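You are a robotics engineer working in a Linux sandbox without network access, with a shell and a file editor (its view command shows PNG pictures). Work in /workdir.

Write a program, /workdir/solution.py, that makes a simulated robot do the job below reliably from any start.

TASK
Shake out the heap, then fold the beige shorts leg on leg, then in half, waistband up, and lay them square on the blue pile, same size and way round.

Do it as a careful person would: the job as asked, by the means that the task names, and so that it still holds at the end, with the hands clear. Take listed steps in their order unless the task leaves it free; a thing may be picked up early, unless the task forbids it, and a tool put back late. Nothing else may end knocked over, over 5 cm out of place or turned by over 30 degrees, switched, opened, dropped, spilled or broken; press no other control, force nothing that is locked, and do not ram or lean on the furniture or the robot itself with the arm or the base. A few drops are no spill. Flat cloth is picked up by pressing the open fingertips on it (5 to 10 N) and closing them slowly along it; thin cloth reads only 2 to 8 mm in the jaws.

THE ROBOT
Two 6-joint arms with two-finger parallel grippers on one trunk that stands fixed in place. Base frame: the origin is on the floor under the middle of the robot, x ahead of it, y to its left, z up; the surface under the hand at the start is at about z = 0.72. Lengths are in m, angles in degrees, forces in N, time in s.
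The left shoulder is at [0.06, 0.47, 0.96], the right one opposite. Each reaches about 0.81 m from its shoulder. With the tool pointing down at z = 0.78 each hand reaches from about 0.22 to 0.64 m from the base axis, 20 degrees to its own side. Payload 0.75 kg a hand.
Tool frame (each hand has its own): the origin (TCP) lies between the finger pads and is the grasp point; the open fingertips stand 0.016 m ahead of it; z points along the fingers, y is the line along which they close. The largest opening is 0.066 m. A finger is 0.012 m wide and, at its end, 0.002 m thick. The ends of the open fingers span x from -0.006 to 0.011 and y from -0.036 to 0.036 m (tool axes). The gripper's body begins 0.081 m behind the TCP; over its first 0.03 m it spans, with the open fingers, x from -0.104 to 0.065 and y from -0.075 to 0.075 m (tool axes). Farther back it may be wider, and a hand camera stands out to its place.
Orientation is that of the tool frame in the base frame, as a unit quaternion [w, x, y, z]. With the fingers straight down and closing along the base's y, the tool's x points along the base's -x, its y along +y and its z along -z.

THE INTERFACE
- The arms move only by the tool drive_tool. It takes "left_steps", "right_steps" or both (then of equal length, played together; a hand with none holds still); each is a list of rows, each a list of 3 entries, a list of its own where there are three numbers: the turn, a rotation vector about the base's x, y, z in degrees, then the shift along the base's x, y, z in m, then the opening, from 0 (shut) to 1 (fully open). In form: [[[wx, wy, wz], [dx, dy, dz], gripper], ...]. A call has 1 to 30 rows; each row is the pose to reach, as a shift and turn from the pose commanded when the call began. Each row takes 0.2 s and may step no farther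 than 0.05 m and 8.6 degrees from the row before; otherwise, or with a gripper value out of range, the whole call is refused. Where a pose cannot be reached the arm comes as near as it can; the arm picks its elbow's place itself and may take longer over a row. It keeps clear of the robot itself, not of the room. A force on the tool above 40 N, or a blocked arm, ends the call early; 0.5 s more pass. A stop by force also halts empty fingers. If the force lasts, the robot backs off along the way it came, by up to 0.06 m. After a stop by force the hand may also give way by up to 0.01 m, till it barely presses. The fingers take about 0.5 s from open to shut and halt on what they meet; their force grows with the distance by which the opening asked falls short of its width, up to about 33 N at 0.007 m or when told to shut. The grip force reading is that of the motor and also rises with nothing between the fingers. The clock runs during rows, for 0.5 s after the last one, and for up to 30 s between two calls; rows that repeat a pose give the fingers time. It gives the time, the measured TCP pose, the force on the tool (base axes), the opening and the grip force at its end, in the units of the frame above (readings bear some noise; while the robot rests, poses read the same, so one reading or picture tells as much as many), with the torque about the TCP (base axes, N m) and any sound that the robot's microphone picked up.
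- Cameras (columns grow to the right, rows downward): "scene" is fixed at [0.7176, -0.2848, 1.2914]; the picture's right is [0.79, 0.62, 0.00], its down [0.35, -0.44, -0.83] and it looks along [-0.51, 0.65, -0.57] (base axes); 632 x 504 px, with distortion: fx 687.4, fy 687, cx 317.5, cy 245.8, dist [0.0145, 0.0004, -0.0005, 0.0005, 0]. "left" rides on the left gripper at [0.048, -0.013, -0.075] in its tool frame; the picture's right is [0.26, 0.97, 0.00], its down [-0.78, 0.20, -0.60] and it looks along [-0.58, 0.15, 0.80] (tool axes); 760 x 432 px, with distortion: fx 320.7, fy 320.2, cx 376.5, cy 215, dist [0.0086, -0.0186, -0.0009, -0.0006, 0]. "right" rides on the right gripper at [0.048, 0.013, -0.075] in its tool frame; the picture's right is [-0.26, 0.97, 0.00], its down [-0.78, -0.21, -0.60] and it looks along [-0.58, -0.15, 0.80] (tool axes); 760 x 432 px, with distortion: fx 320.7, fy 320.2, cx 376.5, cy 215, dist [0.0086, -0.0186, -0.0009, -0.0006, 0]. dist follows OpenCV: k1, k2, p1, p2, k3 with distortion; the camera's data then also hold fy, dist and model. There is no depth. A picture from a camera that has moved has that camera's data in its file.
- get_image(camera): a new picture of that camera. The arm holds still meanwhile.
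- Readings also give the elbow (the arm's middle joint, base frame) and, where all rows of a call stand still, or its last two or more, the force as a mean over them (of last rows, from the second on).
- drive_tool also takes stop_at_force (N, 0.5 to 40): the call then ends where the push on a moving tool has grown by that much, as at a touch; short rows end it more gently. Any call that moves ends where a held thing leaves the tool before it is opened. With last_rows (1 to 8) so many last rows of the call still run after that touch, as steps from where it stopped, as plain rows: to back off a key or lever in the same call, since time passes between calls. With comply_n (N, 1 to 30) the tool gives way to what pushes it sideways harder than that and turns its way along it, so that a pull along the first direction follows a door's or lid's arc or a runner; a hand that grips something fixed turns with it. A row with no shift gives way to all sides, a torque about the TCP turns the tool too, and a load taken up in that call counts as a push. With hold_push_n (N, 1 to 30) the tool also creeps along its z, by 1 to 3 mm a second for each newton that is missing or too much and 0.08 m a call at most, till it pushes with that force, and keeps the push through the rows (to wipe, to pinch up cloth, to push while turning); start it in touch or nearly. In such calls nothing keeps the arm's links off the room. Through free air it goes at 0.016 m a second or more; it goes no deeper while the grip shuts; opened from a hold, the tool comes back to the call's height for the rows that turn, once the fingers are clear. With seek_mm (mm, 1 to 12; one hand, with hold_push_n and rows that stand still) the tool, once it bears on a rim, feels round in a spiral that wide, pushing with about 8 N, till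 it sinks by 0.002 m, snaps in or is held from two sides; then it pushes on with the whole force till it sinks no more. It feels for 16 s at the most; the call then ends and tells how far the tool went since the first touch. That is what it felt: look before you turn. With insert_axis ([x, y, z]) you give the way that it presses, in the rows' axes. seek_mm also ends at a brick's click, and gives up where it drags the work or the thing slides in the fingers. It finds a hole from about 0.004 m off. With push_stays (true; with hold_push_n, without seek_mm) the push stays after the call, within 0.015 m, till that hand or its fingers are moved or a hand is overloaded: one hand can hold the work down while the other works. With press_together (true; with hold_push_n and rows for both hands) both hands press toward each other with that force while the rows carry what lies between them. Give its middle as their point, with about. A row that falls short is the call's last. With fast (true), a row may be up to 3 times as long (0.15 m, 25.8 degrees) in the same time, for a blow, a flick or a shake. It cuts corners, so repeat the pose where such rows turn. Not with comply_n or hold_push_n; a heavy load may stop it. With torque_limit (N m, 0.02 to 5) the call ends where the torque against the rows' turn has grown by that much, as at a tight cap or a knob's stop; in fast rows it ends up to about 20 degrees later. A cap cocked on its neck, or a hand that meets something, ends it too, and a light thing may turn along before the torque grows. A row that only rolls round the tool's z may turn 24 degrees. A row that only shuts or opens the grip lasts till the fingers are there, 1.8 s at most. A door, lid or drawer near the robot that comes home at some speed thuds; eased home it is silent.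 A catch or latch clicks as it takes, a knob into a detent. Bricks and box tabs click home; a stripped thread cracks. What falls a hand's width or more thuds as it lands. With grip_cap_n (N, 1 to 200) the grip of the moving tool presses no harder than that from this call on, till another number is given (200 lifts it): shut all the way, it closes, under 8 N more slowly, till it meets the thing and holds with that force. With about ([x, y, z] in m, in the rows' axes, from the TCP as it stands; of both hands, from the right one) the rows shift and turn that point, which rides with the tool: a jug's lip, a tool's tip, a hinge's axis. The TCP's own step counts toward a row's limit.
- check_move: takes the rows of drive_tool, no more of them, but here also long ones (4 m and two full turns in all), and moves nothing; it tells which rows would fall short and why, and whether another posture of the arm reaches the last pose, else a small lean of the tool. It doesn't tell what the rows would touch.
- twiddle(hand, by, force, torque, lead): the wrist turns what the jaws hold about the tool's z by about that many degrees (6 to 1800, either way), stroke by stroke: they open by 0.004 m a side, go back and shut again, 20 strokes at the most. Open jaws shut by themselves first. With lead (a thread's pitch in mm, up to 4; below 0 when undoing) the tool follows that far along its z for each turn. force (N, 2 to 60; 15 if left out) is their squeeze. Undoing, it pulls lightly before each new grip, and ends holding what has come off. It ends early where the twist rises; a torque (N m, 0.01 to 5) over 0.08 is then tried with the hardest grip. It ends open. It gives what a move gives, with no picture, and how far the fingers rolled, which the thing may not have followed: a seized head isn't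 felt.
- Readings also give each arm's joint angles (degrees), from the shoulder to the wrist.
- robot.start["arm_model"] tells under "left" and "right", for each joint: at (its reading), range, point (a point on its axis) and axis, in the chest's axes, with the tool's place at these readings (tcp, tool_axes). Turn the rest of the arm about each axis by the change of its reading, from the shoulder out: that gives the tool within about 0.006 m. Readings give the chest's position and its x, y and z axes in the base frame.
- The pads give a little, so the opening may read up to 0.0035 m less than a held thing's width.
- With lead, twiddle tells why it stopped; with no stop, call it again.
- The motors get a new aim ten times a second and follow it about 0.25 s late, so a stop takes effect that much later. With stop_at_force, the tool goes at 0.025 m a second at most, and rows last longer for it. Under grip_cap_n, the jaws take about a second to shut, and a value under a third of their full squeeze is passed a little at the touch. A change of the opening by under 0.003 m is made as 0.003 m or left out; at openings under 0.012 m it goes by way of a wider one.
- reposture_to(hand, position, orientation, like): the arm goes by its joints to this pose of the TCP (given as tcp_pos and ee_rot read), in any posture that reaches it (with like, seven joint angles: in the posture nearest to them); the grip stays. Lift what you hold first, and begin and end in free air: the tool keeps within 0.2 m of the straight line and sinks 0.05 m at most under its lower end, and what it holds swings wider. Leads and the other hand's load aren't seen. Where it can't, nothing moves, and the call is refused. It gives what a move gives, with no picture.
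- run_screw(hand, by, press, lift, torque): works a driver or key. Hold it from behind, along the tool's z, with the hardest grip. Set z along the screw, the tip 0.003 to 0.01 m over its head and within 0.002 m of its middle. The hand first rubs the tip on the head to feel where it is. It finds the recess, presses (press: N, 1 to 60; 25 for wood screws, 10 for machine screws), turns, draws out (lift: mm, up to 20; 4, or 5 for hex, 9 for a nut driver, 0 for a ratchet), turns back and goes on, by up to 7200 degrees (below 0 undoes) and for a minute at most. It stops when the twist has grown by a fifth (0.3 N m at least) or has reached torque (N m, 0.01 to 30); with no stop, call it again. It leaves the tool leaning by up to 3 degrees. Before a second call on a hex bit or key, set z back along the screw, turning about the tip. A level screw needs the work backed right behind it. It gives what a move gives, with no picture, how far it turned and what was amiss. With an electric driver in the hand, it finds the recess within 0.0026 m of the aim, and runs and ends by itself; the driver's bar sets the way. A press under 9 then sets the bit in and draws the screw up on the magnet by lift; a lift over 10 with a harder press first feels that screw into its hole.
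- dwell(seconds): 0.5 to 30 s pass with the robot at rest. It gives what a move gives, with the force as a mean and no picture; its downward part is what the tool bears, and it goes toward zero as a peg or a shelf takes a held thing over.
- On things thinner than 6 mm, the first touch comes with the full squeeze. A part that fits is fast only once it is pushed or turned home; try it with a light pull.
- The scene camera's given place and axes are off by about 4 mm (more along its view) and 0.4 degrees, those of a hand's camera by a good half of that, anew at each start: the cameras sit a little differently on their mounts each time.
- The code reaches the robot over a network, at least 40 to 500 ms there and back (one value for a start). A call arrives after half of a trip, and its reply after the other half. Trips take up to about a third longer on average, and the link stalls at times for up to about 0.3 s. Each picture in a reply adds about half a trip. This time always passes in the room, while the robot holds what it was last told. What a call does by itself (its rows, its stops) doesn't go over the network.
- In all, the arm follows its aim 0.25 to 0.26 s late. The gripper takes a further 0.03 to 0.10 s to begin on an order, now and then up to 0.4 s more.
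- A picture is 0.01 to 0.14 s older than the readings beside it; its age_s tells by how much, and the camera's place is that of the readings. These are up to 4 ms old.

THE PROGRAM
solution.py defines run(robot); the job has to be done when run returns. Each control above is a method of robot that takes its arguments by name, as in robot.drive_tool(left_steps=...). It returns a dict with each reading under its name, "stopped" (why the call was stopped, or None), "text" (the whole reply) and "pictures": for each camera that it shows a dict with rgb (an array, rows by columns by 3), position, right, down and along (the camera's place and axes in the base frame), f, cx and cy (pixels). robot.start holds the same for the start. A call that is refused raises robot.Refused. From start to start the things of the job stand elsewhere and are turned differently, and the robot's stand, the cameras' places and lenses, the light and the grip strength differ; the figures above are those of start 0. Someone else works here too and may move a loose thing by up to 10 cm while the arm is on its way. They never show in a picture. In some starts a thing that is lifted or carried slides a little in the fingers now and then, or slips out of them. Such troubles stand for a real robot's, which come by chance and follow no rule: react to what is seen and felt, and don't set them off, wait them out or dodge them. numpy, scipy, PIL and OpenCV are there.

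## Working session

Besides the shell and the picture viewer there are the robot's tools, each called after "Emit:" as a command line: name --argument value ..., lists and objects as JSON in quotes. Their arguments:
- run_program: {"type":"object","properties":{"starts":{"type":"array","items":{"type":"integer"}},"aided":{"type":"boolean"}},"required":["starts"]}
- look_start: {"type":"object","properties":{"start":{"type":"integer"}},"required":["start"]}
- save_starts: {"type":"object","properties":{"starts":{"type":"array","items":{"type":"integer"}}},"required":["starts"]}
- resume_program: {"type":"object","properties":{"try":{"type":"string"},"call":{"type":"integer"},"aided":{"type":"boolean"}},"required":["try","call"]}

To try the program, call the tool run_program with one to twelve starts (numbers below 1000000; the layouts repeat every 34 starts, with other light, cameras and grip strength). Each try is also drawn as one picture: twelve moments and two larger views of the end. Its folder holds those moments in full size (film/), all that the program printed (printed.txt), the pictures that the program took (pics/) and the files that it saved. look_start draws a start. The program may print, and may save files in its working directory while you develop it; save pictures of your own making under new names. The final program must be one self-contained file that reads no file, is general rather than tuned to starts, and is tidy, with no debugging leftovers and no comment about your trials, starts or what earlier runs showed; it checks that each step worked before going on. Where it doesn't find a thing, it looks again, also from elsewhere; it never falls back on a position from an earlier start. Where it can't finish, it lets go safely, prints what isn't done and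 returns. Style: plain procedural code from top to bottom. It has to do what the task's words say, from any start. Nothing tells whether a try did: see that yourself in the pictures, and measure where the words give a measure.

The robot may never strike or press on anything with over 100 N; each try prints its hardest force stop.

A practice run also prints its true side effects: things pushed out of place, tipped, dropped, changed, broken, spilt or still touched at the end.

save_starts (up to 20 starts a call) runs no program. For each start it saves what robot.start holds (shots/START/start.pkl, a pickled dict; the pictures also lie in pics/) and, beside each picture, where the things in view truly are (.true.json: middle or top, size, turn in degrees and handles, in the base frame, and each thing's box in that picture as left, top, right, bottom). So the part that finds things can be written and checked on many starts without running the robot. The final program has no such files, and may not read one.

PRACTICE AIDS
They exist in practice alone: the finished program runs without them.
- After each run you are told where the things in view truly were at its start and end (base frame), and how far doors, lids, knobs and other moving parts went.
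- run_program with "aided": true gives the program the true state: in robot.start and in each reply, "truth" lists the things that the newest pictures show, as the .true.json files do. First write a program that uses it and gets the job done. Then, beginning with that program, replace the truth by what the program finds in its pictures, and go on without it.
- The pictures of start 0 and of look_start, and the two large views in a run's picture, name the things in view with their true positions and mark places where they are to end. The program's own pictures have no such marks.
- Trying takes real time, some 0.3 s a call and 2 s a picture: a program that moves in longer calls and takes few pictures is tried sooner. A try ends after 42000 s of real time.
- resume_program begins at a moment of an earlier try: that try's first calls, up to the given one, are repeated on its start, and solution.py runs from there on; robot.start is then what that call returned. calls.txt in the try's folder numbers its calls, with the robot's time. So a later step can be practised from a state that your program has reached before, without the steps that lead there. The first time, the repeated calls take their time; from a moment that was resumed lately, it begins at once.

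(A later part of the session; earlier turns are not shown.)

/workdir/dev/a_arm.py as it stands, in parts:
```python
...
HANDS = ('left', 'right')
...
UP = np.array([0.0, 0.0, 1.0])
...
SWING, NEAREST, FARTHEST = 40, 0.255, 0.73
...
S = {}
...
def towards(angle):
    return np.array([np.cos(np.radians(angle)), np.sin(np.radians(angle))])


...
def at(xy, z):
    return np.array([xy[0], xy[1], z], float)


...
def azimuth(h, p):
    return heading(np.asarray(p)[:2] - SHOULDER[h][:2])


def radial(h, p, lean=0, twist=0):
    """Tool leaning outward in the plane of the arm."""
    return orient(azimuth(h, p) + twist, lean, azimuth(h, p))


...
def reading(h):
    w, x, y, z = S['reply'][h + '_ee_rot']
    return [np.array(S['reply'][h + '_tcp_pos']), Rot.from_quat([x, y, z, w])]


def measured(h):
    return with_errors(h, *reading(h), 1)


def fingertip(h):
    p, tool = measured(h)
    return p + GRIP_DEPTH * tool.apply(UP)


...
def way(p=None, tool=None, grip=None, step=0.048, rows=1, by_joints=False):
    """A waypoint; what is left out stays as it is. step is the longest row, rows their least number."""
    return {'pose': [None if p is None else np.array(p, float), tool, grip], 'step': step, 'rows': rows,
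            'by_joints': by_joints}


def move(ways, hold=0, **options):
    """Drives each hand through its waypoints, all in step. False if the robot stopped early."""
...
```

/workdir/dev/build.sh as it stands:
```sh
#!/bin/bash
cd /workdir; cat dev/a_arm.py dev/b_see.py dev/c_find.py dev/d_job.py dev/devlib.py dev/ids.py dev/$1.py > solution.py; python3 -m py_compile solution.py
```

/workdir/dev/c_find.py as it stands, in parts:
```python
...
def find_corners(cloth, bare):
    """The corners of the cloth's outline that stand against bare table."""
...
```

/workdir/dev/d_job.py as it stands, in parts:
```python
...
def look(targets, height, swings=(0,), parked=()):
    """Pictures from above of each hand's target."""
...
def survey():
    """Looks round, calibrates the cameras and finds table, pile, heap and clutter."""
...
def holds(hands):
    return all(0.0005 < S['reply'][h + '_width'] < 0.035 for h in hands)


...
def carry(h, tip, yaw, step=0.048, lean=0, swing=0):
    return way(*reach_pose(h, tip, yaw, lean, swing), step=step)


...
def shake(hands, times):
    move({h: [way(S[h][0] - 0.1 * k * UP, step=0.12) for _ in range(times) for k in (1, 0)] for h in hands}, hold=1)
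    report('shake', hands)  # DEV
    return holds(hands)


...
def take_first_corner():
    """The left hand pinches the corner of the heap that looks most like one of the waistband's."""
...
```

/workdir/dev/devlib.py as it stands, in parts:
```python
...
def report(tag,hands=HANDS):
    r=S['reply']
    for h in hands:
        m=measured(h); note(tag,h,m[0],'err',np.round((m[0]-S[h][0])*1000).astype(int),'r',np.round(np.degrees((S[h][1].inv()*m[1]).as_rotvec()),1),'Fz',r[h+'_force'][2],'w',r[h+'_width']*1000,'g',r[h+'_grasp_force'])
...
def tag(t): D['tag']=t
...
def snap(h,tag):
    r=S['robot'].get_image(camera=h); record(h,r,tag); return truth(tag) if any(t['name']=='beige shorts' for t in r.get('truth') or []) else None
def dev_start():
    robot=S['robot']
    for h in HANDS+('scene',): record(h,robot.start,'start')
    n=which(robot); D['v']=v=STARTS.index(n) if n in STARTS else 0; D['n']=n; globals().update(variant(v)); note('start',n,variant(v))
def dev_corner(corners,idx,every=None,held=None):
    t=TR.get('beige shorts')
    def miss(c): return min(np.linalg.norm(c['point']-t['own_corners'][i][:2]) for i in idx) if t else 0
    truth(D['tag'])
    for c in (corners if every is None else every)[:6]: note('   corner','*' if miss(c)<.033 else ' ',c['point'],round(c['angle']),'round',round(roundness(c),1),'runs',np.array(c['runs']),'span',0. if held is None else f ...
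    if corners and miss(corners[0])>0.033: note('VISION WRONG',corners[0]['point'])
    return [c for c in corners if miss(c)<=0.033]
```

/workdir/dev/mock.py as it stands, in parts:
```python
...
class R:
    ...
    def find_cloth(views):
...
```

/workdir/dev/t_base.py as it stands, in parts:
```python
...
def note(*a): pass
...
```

```bash
cd /workdir; cat dev/b_see.py; cat dev/mock.py; cat dev/show.py dev/t_top.py dev/t_base.py dev/t_x.py dev/lg.sh dev/ids.py | cut -c1-400; ls runs
```

```text
# ---------------------------------------------------------------- cameras

def finger_mask(h, shape):
    """Pixels of a hand's picture that its own open fingers hide."""
    mask = np.zeros(shape, np.uint8)
    if h in HANDS:
        cv2.fillPoly(mask, [np.array([(0, 135), (280, 113), (280, 150), (135, 432), (0, 432)]),
                            np.array([(473, 195), (488, 167), (700, 275), (760, 290), (760, 432), (524, 432)])], 1)
        mask = cv2.dilate(mask, disc(16))
    return (mask[:, ::-1] if h == 'right' else mask) > 0


def disc(radius):
    return cv2.getStructuringElement(cv2.MORPH_ELLIPSE, (2 * int(radius) + 1,) * 2)


def colour_kinds(rgb):
    """The colour class of each pixel, with red and blue balanced on the table's green."""
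    r, g, b = cv2.split(cv2.GaussianBlur(rgb, (0, 0), 1.0) + 3)
    burnt = (r > 250) & (g > 245)
    green = (r < 0.95 * g) & (b < g) & (r + b < 1.82 * g) & (g > 60)
    if green.sum() > 2000:
        gain = np.clip(np.sqrt(1.08 / np.median(b[green] / r[green])), 0.92, 1.05)
        r, b = r / gain, b * gain
    kind = np.zeros(r.shape, np.uint8)
    kind[(b > 1.06 * r) & (b > 1.02 * g) & (b > 35)] = GREY_BLUE
    kind[(b > 1.3 * r) & (b > 1.2 * g) & (b > 35)] = BLUE
    kind[(r < 0.95 * g) & (b < 0.99 * g) & (r + b < 1.86 * g) & (g > 28)] = GREEN
    kind[(r > 0.96 * g) & (b < 0.93 * r) & (r > 45) | burnt] = TAN
    return kind


def make_view(h, picture):
    """A picture with its colour classes and the joint readings that go with it."""
    view = dict(picture, hand=h, place=np.array(picture['position'], float),
                axes=np.array([picture['right'], picture['down'], picture['along']], float),
                lens=np.array([[picture['f'], 0, picture['cx']], [0, picture['fy'], picture['cy']], [0, 0, 1]]),
                dist=np.array(picture['dist'], float))
    view['given'] = view['place'], view['axes']
    if h in HANDS:
        sign = -SIDE[h]
        view['joints'] = np.array(S['reply'][h + '_joint angles'])[[0, 1, 3, 4, 5, 6]] * [sign, 1, 1, sign, 1, sign]
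    view['kind'] = colour_kinds(np.asarray(picture['rgb'], np.float32))
    view['kind'][finger_mask(h, view['kind'].shape)] = HIDDEN
    view['rim'] = green_rim(view)
    return view


def camera_rays(view, pixels):
    flat = cv2.undistortPoints(np.array(pixels, float).reshape(-1, 1, 2), view['lens'], view['dist']).reshape(-1, 2)
    return unit(np.c_[flat, np.ones(len(flat))])


def project(view, points):
    local = (np.asarray(points) - view['place']) @ view['axes'].T
    depth = np.maximum(local[..., 2], 1e-4)
    x, y = np.clip(local[..., 0] / depth, -9, 9), np.clip(local[..., 1] / depth, -9, 9)
    k1, k2, p1, p2, k3 = view['dist']
    r = np.minimum(x * x + y * y, 2.5)
    gain = 1 + k1 * r + k2 * r ** 2 + k3 * r ** 3
    return np.stack([view['cx'] + view['f'] * (x * gain + 2 * p1 * x * y + p2 * (r + 2 * x * x)),
                     view['cy'] + view['fy'] * (y * gain + p1 * (r + 2 * y * y) + 2 * p2 * x * y)], -1)


def green_rim(view):
    """Rays to the borders of the table's green, and the normal of the plane each border runs in."""
    green = cv2.morphologyEx(np.uint8(view['kind'] == GREEN), cv2.MORPH_OPEN, disc(1))
    clear = cv2.erode(np.uint8(~np.isin(view['kind'], (HIDDEN, BLUE))), disc(5), borderValue=0)
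    here, ahead = [np.zeros((1, 2))], [np.ones((1, 2))]
    for line in cv2.findContours(green, cv2.RETR_LIST, cv2.CHAIN_APPROX_NONE)[0]:
        line = line[:, 0]
        if len(line) > 100:
            after, before = np.roll(line, -8, 0), np.roll(line, 8, 0)
            straight = np.linalg.norm((after + before) / 2 - line, axis=1) < 1.3
            keep = straight & (clear[line[:, 1], line[:, 0]] > 0) & (np.arange(len(line)) % 5 == 0)
            along = unit(after - before)
            border = line + 0.5 * along[:, ::-1] * [-1, 1]
            here.append(border[keep])
            ahead.append((border + along)[keep])
    rays = camera_rays(view, np.vstack(here))
    return rays, unit(np.cross(rays, camera_rays(view, np.vstack(ahead))))


def box_corners(box):
    """Corners of (x, y, length, width, yaw), anticlockwise."""
    half = np.array([[1, 1], [-1, 1], [-1, -1], [1, -1]]) * box[2:4] / 2
    return box[:2] + half[:, :1] * towards(box[4]) + half[:, 1:] * towards(box[4] + 90)


def landmarks(place, table, board):
    """The edges of table and board that border on green as seen from place: their two ends."""
    edges = []
    for box, top in ((table, TABLE), (board, TABLE + BOARD_THICKNESS)):
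        if box is not None:
            corners = box_corners(box)
            for a, b in zip(corners, np.roll(corners, -1, 0)):
                z = TABLE if (place[:2] - a) @ towards(heading(b - a) - 90) > 0 else top
                edges.append([at(a, z), at(b, z)][::1 if box is table else -1])
    return np.array(edges)


def match_edges(view, place, axes, edges, tolerance):
    """For each border ray, the edge it lies on, or -1."""
    rays, normals = view['rim'][0] @ axes, view['rim'][1] @ axes
    a, b = edges[:, 0] - place, edges[:, 1] - place
    planes = unit(np.cross(a, b))
    miss = np.abs(rays @ planes.T)
    miss[(rays @ np.cross(planes, a).T < 0) | (rays @ np.cross(b, planes).T < 0) | (normals @ planes.T < 0.975)] = 9
    return np.where(miss.min(1) < tolerance, miss.argmin(1), -1)


def edge_misses(view, place, axes, edges, match):
    planes = unit(np.cross(edges[:, 0] - place, edges[:, 1] - place))
    return (view['rim'][0][match >= 0] @ axes * planes[match[match >= 0]]).sum(1)


def true_camera(view, errors):
    """Place and axes of a camera, and how far its tool is off, given joint and mount errors."""
    place, axes = view['given']
    shift, turn = np.zeros(3), np.eye(3)
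    if 'joints' in view:
        read, true = forward(view['hand'], view['joints']), forward(view['hand'], view['joints'] + errors[6:])
        shift, turn = true[0] - read[0], true[1] @ read[1].T
        place = true[0] + turn @ (place - read[0])
    axes = cv2.Rodrigues(np.radians(errors[3:6]))[0] @ axes @ turn.T
    return place + errors[:3] @ axes, axes, shift


def calibrate(views, tolerances):
    """Fits the table, the board and each camera's errors so that all views agree on their edges."""
    mount = [0.0025] * 3 + [0.25] * 3
    spread = {'table': [0.05, 0.2, 0.05, 0.2, 1], 'board': [0.02] * 4 + [5], 'scene': [0.004] * 3 + [0.4] * 3,
              'left': mount + [1, 1, 1, 3, 3, 3], 'right': mount + [1, 1, 1, 3, 3, 3]}
    fit = S['fit']
    names = list(fit)
    cuts = np.cumsum([len(fit[name]) for name in names])[:-1]
    scale = np.concatenate([spread[name] for name in names])
    prior = np.concatenate([fit[name] * (name in ('table', 'board')) for name in names])

    def sights(x):
        guess = dict(zip(names, np.split(x, cuts)))
        for view in views:
            place, axes, shift = true_camera(view, guess[view['hand']])
            yield (view, place, axes, landmarks(place, guess['table'], guess.get('board'))), shift

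    def misfit(x, matches, weights, tolerance):
        parts = [(x - prior) / scale]
        for (sight, shift), match, weight in zip(sights(x), matches, weights):
            parts += [weight * np.arcsinh(edge_misses(*sight, match) * 8 / tolerance), shift / 0.012]
        return np.concatenate(parts)

    x = np.concatenate([fit[name] for name in names])
    for tolerance in tolerances:
        matches = [match_edges(*sight, tolerance) for sight, _ in sights(x)]
        weights = [np.sqrt(4 / (12 + np.bincount(m + 1)))[m[m >= 0] + 1] for m in matches]
        x = least_squares(misfit, x, x_scale=scale, max_nfev=4, args=(matches, weights, tolerance)).x
    fit.update(zip(names, np.split(x, cuts)))
    for view in views:
        view['place'], view['axes'], _ = true_camera(view, fit[view['hand']])


def settle(view):
    """Applies the calibration to a new view and trims its turn to the edges that it shows."""
    place, axes, _ = true_camera(view, S['fit'][view['hand']])
    edges = landmarks(place, S['fit']['table'], None)
    match = match_edges(view, place, axes, edges, 0.015)
    weight = np.sqrt(4 / (30 + np.bincount(match + 1)))[match[match >= 0] + 1]

    def misfit(turn):
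        misses = edge_misses(view, place, cv2.Rodrigues(turn)[0] @ axes, edges, match)
        return np.r_[weight * np.arcsinh(misses / 0.003), turn / 0.003]

    view['place'], view['axes'] = place, cv2.Rodrigues(least_squares(misfit, np.zeros(3), x_scale=0.003).x)[0] @ axes
    return view


# ---------------------------------------------------------------- maps of the table top

def to_cell(xy):
    return (np.asarray(xy)[..., :2] - MAP_ORIGIN) / CELL


def to_table(cell):
    return np.asarray(cell) * CELL + MAP_ORIGIN


def cells_of(mask):
    return to_table(np.argwhere(mask)[:, ::-1])


def polygon_mask(corners):
    return cv2.fillPoly(np.zeros(MAP_SHAPE, np.uint8), [np.int32(np.round(to_cell(corners)))], 1) > 0


def box_mask(box, margin=0.0):
    return polygon_mask(box_corners(box + np.array([0, 0, 2, 2, 0]) * margin))


def morph(mask, operation, radius):
    return cv2.morphologyEx(np.uint8(mask), operation, disc(round(radius / CELL))) > 0


def sample(mask, points):
    cell = np.clip(np.round(to_cell(points)).astype(int), 0, np.array(MAP_SHAPE[::-1]) - 1)
    return mask[cell[..., 1], cell[..., 0]]


def top_view(view, z, layer='kind'):
    """The picture as it falls on the level z, cell by cell."""
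    rows, columns = np.mgrid[1.5:MAP_SHAPE[0]:4, 1.5:MAP_SHAPE[1]:4]
    pixels = project(view, np.dstack([to_table(np.dstack([columns, rows])), np.full(rows.shape, z)]))
    pixels = cv2.resize(np.float32(pixels), MAP_SHAPE[::-1])
    return cv2.remap(view[layer], pixels, None, cv2.INTER_NEAREST, borderValue=HIDDEN)


def blobs(mask):
    """The filled connected parts of a mask, largest first."""
    lines = cv2.findContours(np.uint8(mask), cv2.RETR_EXTERNAL, cv2.CHAIN_APPROX_NONE)[0]
    lines = sorted((line for line in lines if cv2.contourArea(line) * CELL ** 2 > 0.004), key=cv2.contourArea)
    return [cv2.drawContours(np.zeros(MAP_SHAPE, np.uint8), [line], 0, 1, -1) > 0 for line in lines[::-1]]


def outline(mask):
    lines = cv2.findContours(np.uint8(mask), cv2.RETR_EXTERNAL, cv2.CHAIN_APPROX_NONE)[0]
    return to_table(max(lines, key=len)[::-1, 0])


def fit_box(mask):
    """The smallest box around a mask, its length running away from the robot."""
    centre, size, yaw = cv2.minAreaRect(np.float32(outline(mask)))
    quarters = round(yaw / 90)
    return np.array([*centre, *np.roll(size, quarters) + CELL, yaw - 90 * quarters])


def guess_table(views):
    """A first box around the green that the views show."""
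    kinds = np.array([top_view(view, TABLE) for view in views])
    found = blobs((kinds == GREEN).sum(0) > 0.4 * (kinds != HIDDEN).sum(0))
    if not found:
        return None
    green = cells_of(found[0])
    near, far = np.percentile(green[:, 0], [10, 90]) @ np.array([[9, -1], [-1, 9]]) / 8
    rays = [(view['place'], view['rim'][0] @ view['axes']) for view in views]
    ys = np.concatenate([place[1] + (TABLE - place[2]) * (ray[:, 1] / ray[:, 2])[ray[:, 2] < -0.4] for place, ray in rays])
    right, left = np.percentile(ys, [2.5, 99])
    return np.array([(near + far) / 2, (left + right) / 2, far - near, left - right, 0])


def find_pile(views):
    """Where the top of the blue pile is, or None."""
    kinds = np.array([top_view(view, TABLE + PILE_HEIGHT - 0.005) for view in views])
    blue = np.isin(kinds, (BLUE, GREY_BLUE)).sum(0) > 2 * np.isin(kinds, (GREEN, TAN)).sum(0)
    deep = (kinds == BLUE).sum(0) / np.maximum((kinds != HIDDEN).sum(0), 1)
    found = [blob for blob in blobs(morph(blue & box_mask(S['fit']['table']), cv2.MORPH_OPEN, 0.008))
             if deep[blob].sum() * CELL ** 2 > 0.015]
    return max(found, key=lambda blob: deep[blob].mean(), default=None)


def guess_board(views, pile):
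    """A first box around the board under the pile."""
    kinds = np.array([top_view(view, TABLE + BOARD_THICKNESS) for view in views])
    wood = (kinds == TAN).sum(0) > np.maximum(2 * (kinds == GREEN).sum(0), 0.2 * (kinds != HIDDEN).sum(0))
    board = morph(wood & box_mask(pile, 0.035) | box_mask(pile, 0.004), cv2.MORPH_CLOSE, 0.01)
    return fit_box(morph(board, cv2.MORPH_OPEN, 0.06))
import sys,pickle,json,numpy as np,os,time
from scipy.spatial.transform import Rotation as Rot
sys.path.insert(0,'/workdir/dev')
import lib0
from u import runlog,load
class R:
    class Refused(Exception): pass
    def __init__(s,n):
        s.start=pickle.load(open(f'/workdir/shots/{n}/start.pkl','rb')); s.r=dict(s.start); s.n=n; s.L=[e for e in runlog(9,n) if e['tag']=='survey']
        s.c={h:(np.array(s.r[h+'_tcp_pos']),Rot.from_quat(np.roll(s.r[h+'_ee_rot'],-1))) for h in('left','right')}; s.t=time.time()
    def drive_tool(s,fast=False,**k):
        r=dict(s.r); n=0
        if time.time()-s.t>1.2: print('   compute',round(time.time()-s.t,1),g['D']['tag'])
        assert not (fast and 'hold_push_n' in k)
        for h in('left','right'):
            rows=k.get(h+'_steps')
            if rows is None: continue
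            assert 1<=len(rows)<=30 and n in(0,len(rows)); n=len(rows)
            p0,R0=s.c[h];pp,RR=p0,R0;bad=0
            for w,d,gr in rows:
                p=p0+d;Q=Rot.from_rotvec(np.radians(w))*R0
                assert np.linalg.norm(p-pp)<=(0.15 if fast else 0.05) and np.degrees((Q*RR.inv()).magnitude())<=(25.8 if fast else 8.6)
                if not lib0.ok(h,p,Q) and not bad: print(s.n,'t',round(r['time_s'],1),g['D']['tag'],'unreach',h,p.round(3),lib0.ik(h,p,Q));bad=1
                pp,RR=p,Q
            if 'hold_push_n' in k: p=p-[0,0,0.003]
            s.c[h]=(p-[0,0,0.005*('hold_push_n' in k)],Q)
            r[h+'_tcp_pos']=p.tolist();r[h+'_ee_rot']=lib0.r2q(Q);r[h+'_width']=max(gr*0.066,0.004)
        if s.L: r.update({k:v for k,v in s.L[0]['reply'].items() if 'joint' in k})
        r['time_s']+=0.2*n+0.7;s.r=r;s.t=time.time();return dict(r)
    def get_image(s,camera):
        if s.L: s.last=s.L.pop(0)
        s.r['time_s']+=0.3
        return {'pictures':{camera:load(s.last['file'])},'truth':[]}
def fake(g):
    real=g['find_cloth']; rp=g['find_pile']; S=g['S']; A=np.array
    def find_cloth(views):
        t=g['D']['tag']
        if t=='survey': g['KEEP']=real(views[-2:]); return real(views)
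        if t=='heap':
            w=A(r.last['truth']['beige shorts']['own_corners'][3][:2]); sg=1 if w[0]>S['middle'][0] else -1; w=w+sg*0.016*g['towards'](18)
            P=[w,w+sg*.15*g['towards'](153),w+sg*.21*g['towards'](198),w+sg*.15*g['towards'](243)]; S['hints']=[w]
        if t=='fan': h=S['hints'][0]; P=[h,h+[-.07,-.32],h+[-.2,-.29],h+[-.1,0]]
        if t=='flat': a,b=S['hints']; P=[a,b,b+[.04,0],b+[.25,-.07],b+[.44,-.07],a+[.44,.07],a+[.25,.07],a+[.04,0]]; g['AB']=a,b
        if t=='leg': a,b=g['AB']; a=(a+b)/2; P=[a,b,b+[.04,0],b+[.25,-.07],b+[.44,-.07],a+[.44,.2],a+[.1,0]]
        if t=='folded': b=S['hints'][0]; P=[b,b+[0,.19],b+[-.27,.19],b+[-.27,-.1],b+[-.1,-.1]]
        m=g['polygon_mask'](A(P)); return m,~m
    g['find_cloth']=find_cloth; g['cloth_shift']=lambda *a:np.zeros(2); g['find_pile']=lambda v:rp(v) if g['D']['tag']=='survey' else g['box_mask'](S['pile'])
    g['settle']=lambda v:v
os.chdir('/workdir/tmp')
for n in map(int,sys.argv[1:]):
    if os.path.exists('log.txt'): os.remove('log.txt')
    g={};exec(compile(open('/workdir/solution.py').read(),'/workdir/solution.py','exec'),g); r=R(n); fake(g); g['run'](r); print(n,'time',round(r.r['time_s']),g['D']['tag']); os.system('grep -E "no tool" log.txt')
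import sys;sys.path.insert(0,'/workdir/dev')
from u import *
run=int(sys.argv[1]); starts=map(int,sys.argv[2].split(',')); want=sys.argv[3].split(','); ims=[]
for s in starts:
    for e in runlog(run,s):
        if e['tag'] in want or e['tag']+':'+e['h'][0] in want:
            im=cv2.imread(e['file'])
            if e['h']=='scene': im=np.pad(cv2.resize(im,(542,432)),((0,0),(0,218),(0,0)))
            else: im=im[::-1,::-1]
            ims.append(lab(im,'%d %s %s %.0f'%(s,e['tag'],e['h'][0],e['t'])))
mont(ims,'/workdir/tmp/a.png',int(sys.argv[4]),int(sys.argv[5]))
from t_base import *
run=int(sys.argv[1]); want=sys.argv[3].split(','); box=list(map(float,sys.argv[4].split(','))); ims=[]
for s in map(int,sys.argv[2].split(',')):
    L=runlog(run,s); S['fit']=pickle.load(open(f'/workdir/runs/{run:03d}_start{s}/state.pkl','rb'))['fit']; groups=[]; last=None
    for e in L:
        if e['tag'] in want and e['h']!='scene':
            if e['tag']!=last: groups.append([])
            groups[-1].append(e)
        last=e['tag']
    for g in groups:
        W=[settle(V(e)) for e in g]; z=0.77 if g[0]['tag'] in('end','pile','check') else 0.726; im=rgbmap(W,z); t=g[-1]['truth'].get('beige shorts'); c=np.array(t['centre'][:2])
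        if z>.75: c=np.array(g[-1]['truth']['pile board']['centre'][:2])
        for i,p in enumerate(t['own_corners']): cv2.circle(im,cp(p),4,[(255,255,0),(0,255,255),(255,0,0),(255,0,255)][i],1)
        ims.append(lab(cv2.resize(pic(np.pad(im,((0,200),(0,200),(0,0))),max(c[0]-box[0],.08),max(c[0]-box[0],.08)+2*box[0],c[1]-box[1],c[1]+box[1]),(int(box[1]*2000),int(box[0]*2000))),'%d %s %.0f'%(s,g[0]['tag'],g[0]['t'])))
mont(ims,'/workdir/tmp/a.png',int(sys.argv[5]),int(sys.argv[6]))
import sys,time;sys.path.insert(0,'/workdir/dev')
from u import *
import os
for f in ('a_arm','b_see','c_find'):
    if os.path.exists(f'/workdir/dev/{f}.py'): exec(compile(open(f'/workdir/dev/{f}.py').read(),f'/workdir/dev/{f}.py','exec'))
def note(*a): pass
np.set_printoptions(precision=2,suppress=True,linewidth=220,legacy='1.25')
def V(e):
    S['reply']=e['reply']; v=make_view(e['h'],load(e['file'])); v['tag']=e['tag']; v['truth']=e['truth']; return v
def setup(run,s,fresh=False):
    L=runlog(run,s); f=f'/workdir/tmp/fit_{run}_{s}.pkl'
    if os.path.exists(f) and not fresh: S['fit']=pickle.load(open(f,'rb')); return L
    W=[V(e) for e in L if e['tag'] in('start','survey')]; t=time.time()
    S['fit']={'table':guess_table(W),'scene':np.zeros(6),'left':np.zeros(12),'right':np.zeros(12)}; t0=S['fit']['table'].copy()
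    calibrate(W,(0.15,0.08,0.04)); S['fit']['board']=b0=guess_board(W,fit_box(find_pile(W))); calibrate(W,(0.04,0.02))
    b=[e for e in L if e['tag']=='survey'][-1]['truth'].get('pile board'); B=S['fit']['board']
    if b: print(s,'%.1fs'%(time.time()-t),'table',S['fit']['table'].round(3),'init',((t0-S['fit']['table'])[:4]*1000).round(),'board0',((b0[:2]-b['centre'][:2])*1000).round(),'err',((B[:2]-b['centre'][:2])*1000).round(),(B[2:4]*1000).round(),round((B[4]-b['yaw']+45)%90-45,1))
    pickle.dump(S['fit'],open(f,'wb')); return L
def pic(im,x0,x1,y0,y1,k=2):
    a,b=np.round(to_cell([[x0,y0],[x1,y1]])).astype(int); a=np.maximum(a,0)
    return np.ascontiguousarray(im[a[1]*k:b[1]*k,a[0]*k:b[0]*k].transpose(1,0,2)[::-1,::-1,::-1])
def rgbmap(W,z,k=2):
    rows,cols=np.mgrid[0:MAP_SHAPE[0]*k,0:MAP_SHAPE[1]*k]/k; P=np.dstack([to_table(np.dstack([cols,rows])),np.full(rows.shape,z)]).astype(np.float32); out=np.zeros(P.shape,np.uint8)
    for v in W[::-1]:
        uv=project(v,P).astype(np.float32); m=cv2.remap(v['kind'],uv,None,0,borderValue=HIDDEN); m=(m!=HIDDEN)&((m!=0)|(out.sum(2)==0)); out[m]=cv2.remap(v['rgb'],uv,None,1)[m]
    return out
def cp(p,k=2): return tuple(np.round(to_cell(p)*k).astype(int).tolist())
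def poly(im,P,col,k=2,closed=True): cv2.polylines(im,[np.int32(np.round(to_cell(P)*k))],closed,col,1)
from t_base import *
run=int(sys.argv[1])
for s in [0,1,6,8,12,14,10,21,3,5,17,27]:
    L=runlog(run,s); last=None; out=''
    for e in L:
        t=e['truth'].get('beige shorts')
        if e['tag'] in('hang','fan') and t and e['tag']!=last:
            p=np.array(e['reply']['left_tcp_pos']); q=e['reply']['left_ee_rot']; R=Rot.from_quat(np.roll(q,-1)); z=R.apply(UP); C=np.array(t['own_corners'])-p-0.015*z
            if e['tag']=='hang': out+=' || to%4.0f W2 r%.2f a%4.0f H1 a%4.0f'%(heading(z),np.hypot(*C[2,:2]),heading(C[2]),heading(C[0]))
            else: out+=' > r%.2f z%.2f'%(np.hypot(*C[2,:2]),C[2,2])
        last=e['tag']
    print('%2d'%s,out)
#!/bin/bash
# usage: lg.sh run start [grep]
grep -E "${3:-.}" runs/$1_start$2/log.txt | sed -E 's/, /,/g; s/\[[0-9]+\|/[/; s/\b0\././g; s/ \(the readings.*//; s/the commanded pose is now.*//; s/ err \[[^]]*\]//; s/ Fz [-.0-9]*//' | cut -c1-${4:-170}
IDS={0: [0.489, 0.3494, 0.9781, 0.3521, -0.0114, 0.9536], 1: [0.4051, 0.2709, 1.0404, 0.3494, -0.0486, 1.0137], 2: [0.2767, 0.0831, 1.0737, 0.3754, -0.1812, 1.0002], 3: [0.3349, 0.11, 1.0106, 0.3862, -0.1552, 0.9796], 4: [0.3287, 0.1291, 1.0426, 0.2659, -0.1121, 1.0723], 5: [0.3354, 0.1096, 1.025, 0.3162, -0.1575, 1.0653], 6: [0.3431, 0.3385, 0.9776, 0.3514, -0.0222, 0.9541], 7: [0.3524, 0.332, 1.
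def which(robot):
    v=np.array(robot.start['left_tcp_pos']+robot.start['right_tcp_pos'])
    return min(IDS,key=lambda i:np.linalg.norm(v-IDS[i]))
002_start1
004_start0
005_start0
006_start0
006_start1
006_start12
007_start0
007_start1
007_start10
007_start12
007_start14
007_start18
007_start26
007_start27
007_start3
007_start31
007_start4
007_start8
008_start0
008_start1
008_start10
008_start12
008_start14
008_start18
008_start26
008_start27
008_start3
008_start31
008_start4
008_start8
009_start0
009_start1
009_start10
009_start12
009_start14
009_start17
009_start21
009_start27
009_start3
009_start5
009_start6
009_start8
010_start8
011_start27
012_start0
012_start1
012_start10
012_start12
012_start14
012_start17
012_start21
012_start27
012_start3
012_start5
012_start6
012_start8
013_start0
014_start0
014_start1
014_start10
014_start12
014_start14
014_start17
014_start21
014_start27
014_start3
014_start5
014_start6
014_start8
```

View /workdir/start0/pics/000_scene.png

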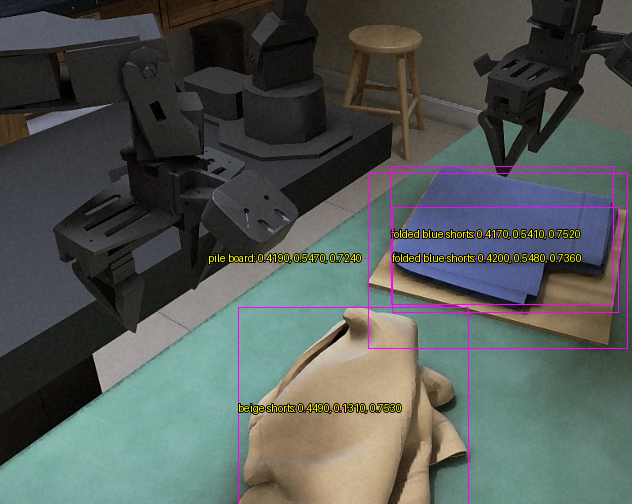

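```bash
cd /workdir; python3 dev/show.py 14 0,1,6,8 hang 4 480; cp tmp/a.png tmp/b.png; cd dev; python3 t_top.py 12 0,1,6,8,12,14,10,21 fan 0.25,0.35 5 390; python3 t_x.py 12
```

```text
 0  || to -37 W2 r0.12 a -97 H1 a  -3 > r0.31 z-0.05
 1  || to -34 W2 r0.11 a-126 H1 a -33 > r0.32 z-0.06
 6  || to -29 W2 r0.11 a -57 H1 a  43 > r0.31 z-0.07
 8  || to -40 W2 r0.09 a -39 H1 a  73 > r0.27 z-0.09 || to -39 W2 r0.10 a -33 H1 a  45 > r0.29 z-0.09
12  || to -39 W2 r0.10 a -24 H1 a  62 > r0.24 z-0.09 || to -38 W2 r0.09 a -34 H1 a  36 > r0.24 z-0.09 || to -40 W2 r0.10 a -38 H1 a  27 > r0.27 z-0.09
14  || to -39 W2 r0.12 a -58 H1 a  23 > r0.32 z-0.06 || to -39 W2 r0.11 a -56 H1 a  22 > r0.31 z-0.09 || to -38 W2 r0.13 a -58 H1 a  10 > r0.32 z-0.06
10  || to -42 W2 r0.13 a  -3 H1 a  55 > r0.23 z-0.09 || to -42 W2 r0.11 a   4 H1 a  69 > r0.20 z-0.10 || to -42 W2 r0.11 a -11 H1 a  64 > r0.23 z-0.09
21  || to -33 W2 r0.13 a -31 H1 a  46 > r0.33 z-0.07 || to -33 W2 r0.11 a -18 H1 a  52 > r0.31 z-0.08
 3  || to -42 W2 r0.10 a -61 H1 a  65 > r0.32 z-0.06 || to -42 W2 r0.09 a -51 H1 a  30 > r0.31 z-0.06 || to -43 W2 r0.10 a -83 H1 a  -8 > r0.32 z-0.05
 5  || to -44 W2 r0.10 a -33 H1 a  95 > r0.19 z-0.09 || to -44 W2 r0.09 a -16 H1 a  80 > r0.16 z-0.09 || to -44 W2 r0.10 a -21 H1 a  58 > r0.25 z-0.09
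17  || to -46 W2 r0.12 a   9 H1 a 105 > r0.15 z-0.08 || to -47 W2 r0.10 a  19 H1 a 121 > r0.18 z-0.08 || to -46 W2 r0.11 a   0 H1 a  81 > r0.23 z-0.09
27  || to -46 W2 r0.11 a  21 H1 a 112 > r0.25 z-0.10 || to -46 W2 r0.12 a  14 H1 a  66 > r0.21 z-0.10 || to -45 W2 r0.11 a  21 H1 a  85 > r0.23 z-0.10
```

View /workdir/tmp/b.png

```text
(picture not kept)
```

View /workdir/tmp/a.png

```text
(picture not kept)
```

```bash
cd /workdir; cat > dev/e11.py <<'E'
STARTS=[0,1,6,8,12,14,10,21,3,5,17,27]
def variant(v): return {}
def dg(tip,step,lean=45): return carry('left',tip,azimuth('left',tip)-60,step,lean)
def trial(k):
    x=max(0.31,S['near']+0.12); y0=np.clip(S['room'][0]+0.1,-0.17,0.02)
    if k<2: first=np.array([x+0.03,y0+0.58]); last=np.array([x+0.01,y0]); u=(85,45)[k]
    if k==2: first=np.array([0.57,max(y0,-0.12)+0.43]); last=np.array([x-0.01,max(y0,-0.12)]); u=85
    if k==3: last=np.array([x-0.01,max(y0+0.06,0.0)]); first=np.array([0.3,last[1]+0.1]); u=90
    p=np.array([0.3,-0.55,1.08]); rest=way(p,radial('right',p,15,-60),1,0.12,by_joints=True)
    move({'left':[way(S['left'][0]+0.1*UP),dg([0.34,0.22,1.41],0.09)],'right':[rest]*2})
    if not shake(['left'],2): return False
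    tag('x'); snap('scene','hang')
    if k<3: ways=[dg(at(first,1.39),0.07),dg(at(first+0.42*(last-first),1.15),0.06),dg(at(first+0.65*(last-first),1.08),0.05)]
    else: ways=[dg(at(first,1.39),0.07),dg([0.68,last[1]+0.17,1.26],0.125,70),dg([0.7,last[1]+0.17,1.08],0.1,63)]
    move({'left':ways+[dg(at(last,1.07),0.05)]},hold=1)
    report('drag',['left']); snap('scene','drag')
    move({'left':[dg(at(last+r*towards(u),z),0.045,lean) for r,z,lean in((0.01,1.02,45),(0.1,0.98,45),(0.2,0.91,30),(0.26,0.83,15))]})
    held=fingertip('left')
    if not holds(['left']): return False
    tag('fan'); views=look({'right':last+[0.07,0]},0.45,(0,SWING))+look({'right':last+[0.02,0.15]},0.45,(0,))
    cloth,bare=find_cloth(views); note('TRIAL',k,last,held)
    if cloth is not None: dev_corner([],(2,3),find_corners(cloth,bare),held)
    return True
def run(robot):
    S.update(robot=robot, reply=robot.start, hints=[], fit={'scene': np.zeros(6), 'left': np.zeros(12), 'right': np.zeros(12)})
    S['sent'] = {h: reading(h) for h in HANDS}
    for h in HANDS: S[h] = measured(h) + [1.0]
    dev_start()
    if not (survey() and take_first_corner()): return
    order=[(0,2,1,3),(2,3,0,1),(3,1,2,0),(1,0,3,2)][D['v']%4]
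    for k in order:
        if not trial(k): note('lost'); return
E
dev/build.sh e11; python3 dev/mock.py 0 6 27
```

```text
   compute 2.1 heap
0 time 112 fan
   compute 2.1 heap
6 time 119 fan
   compute 2.1 heap
27 time 113 fan
```

```bash
cd /workdir; sed -i "s/views=look({'right':last+\[0.07,0\]},0.45,(0,SWING))+look({'right':last+\[0.02,0.15\]},0.45,(0,))/views=look({'right':last+[0.05,0.03]},0.45,(0,SWING))/" dev/e11.py; dev/build.sh e11; grep -n "views=look" dev/e11.py
```

```text
20:    tag('fan'); views=look({'right':last+[0.05,0.03]},0.45,(0,SWING))
```

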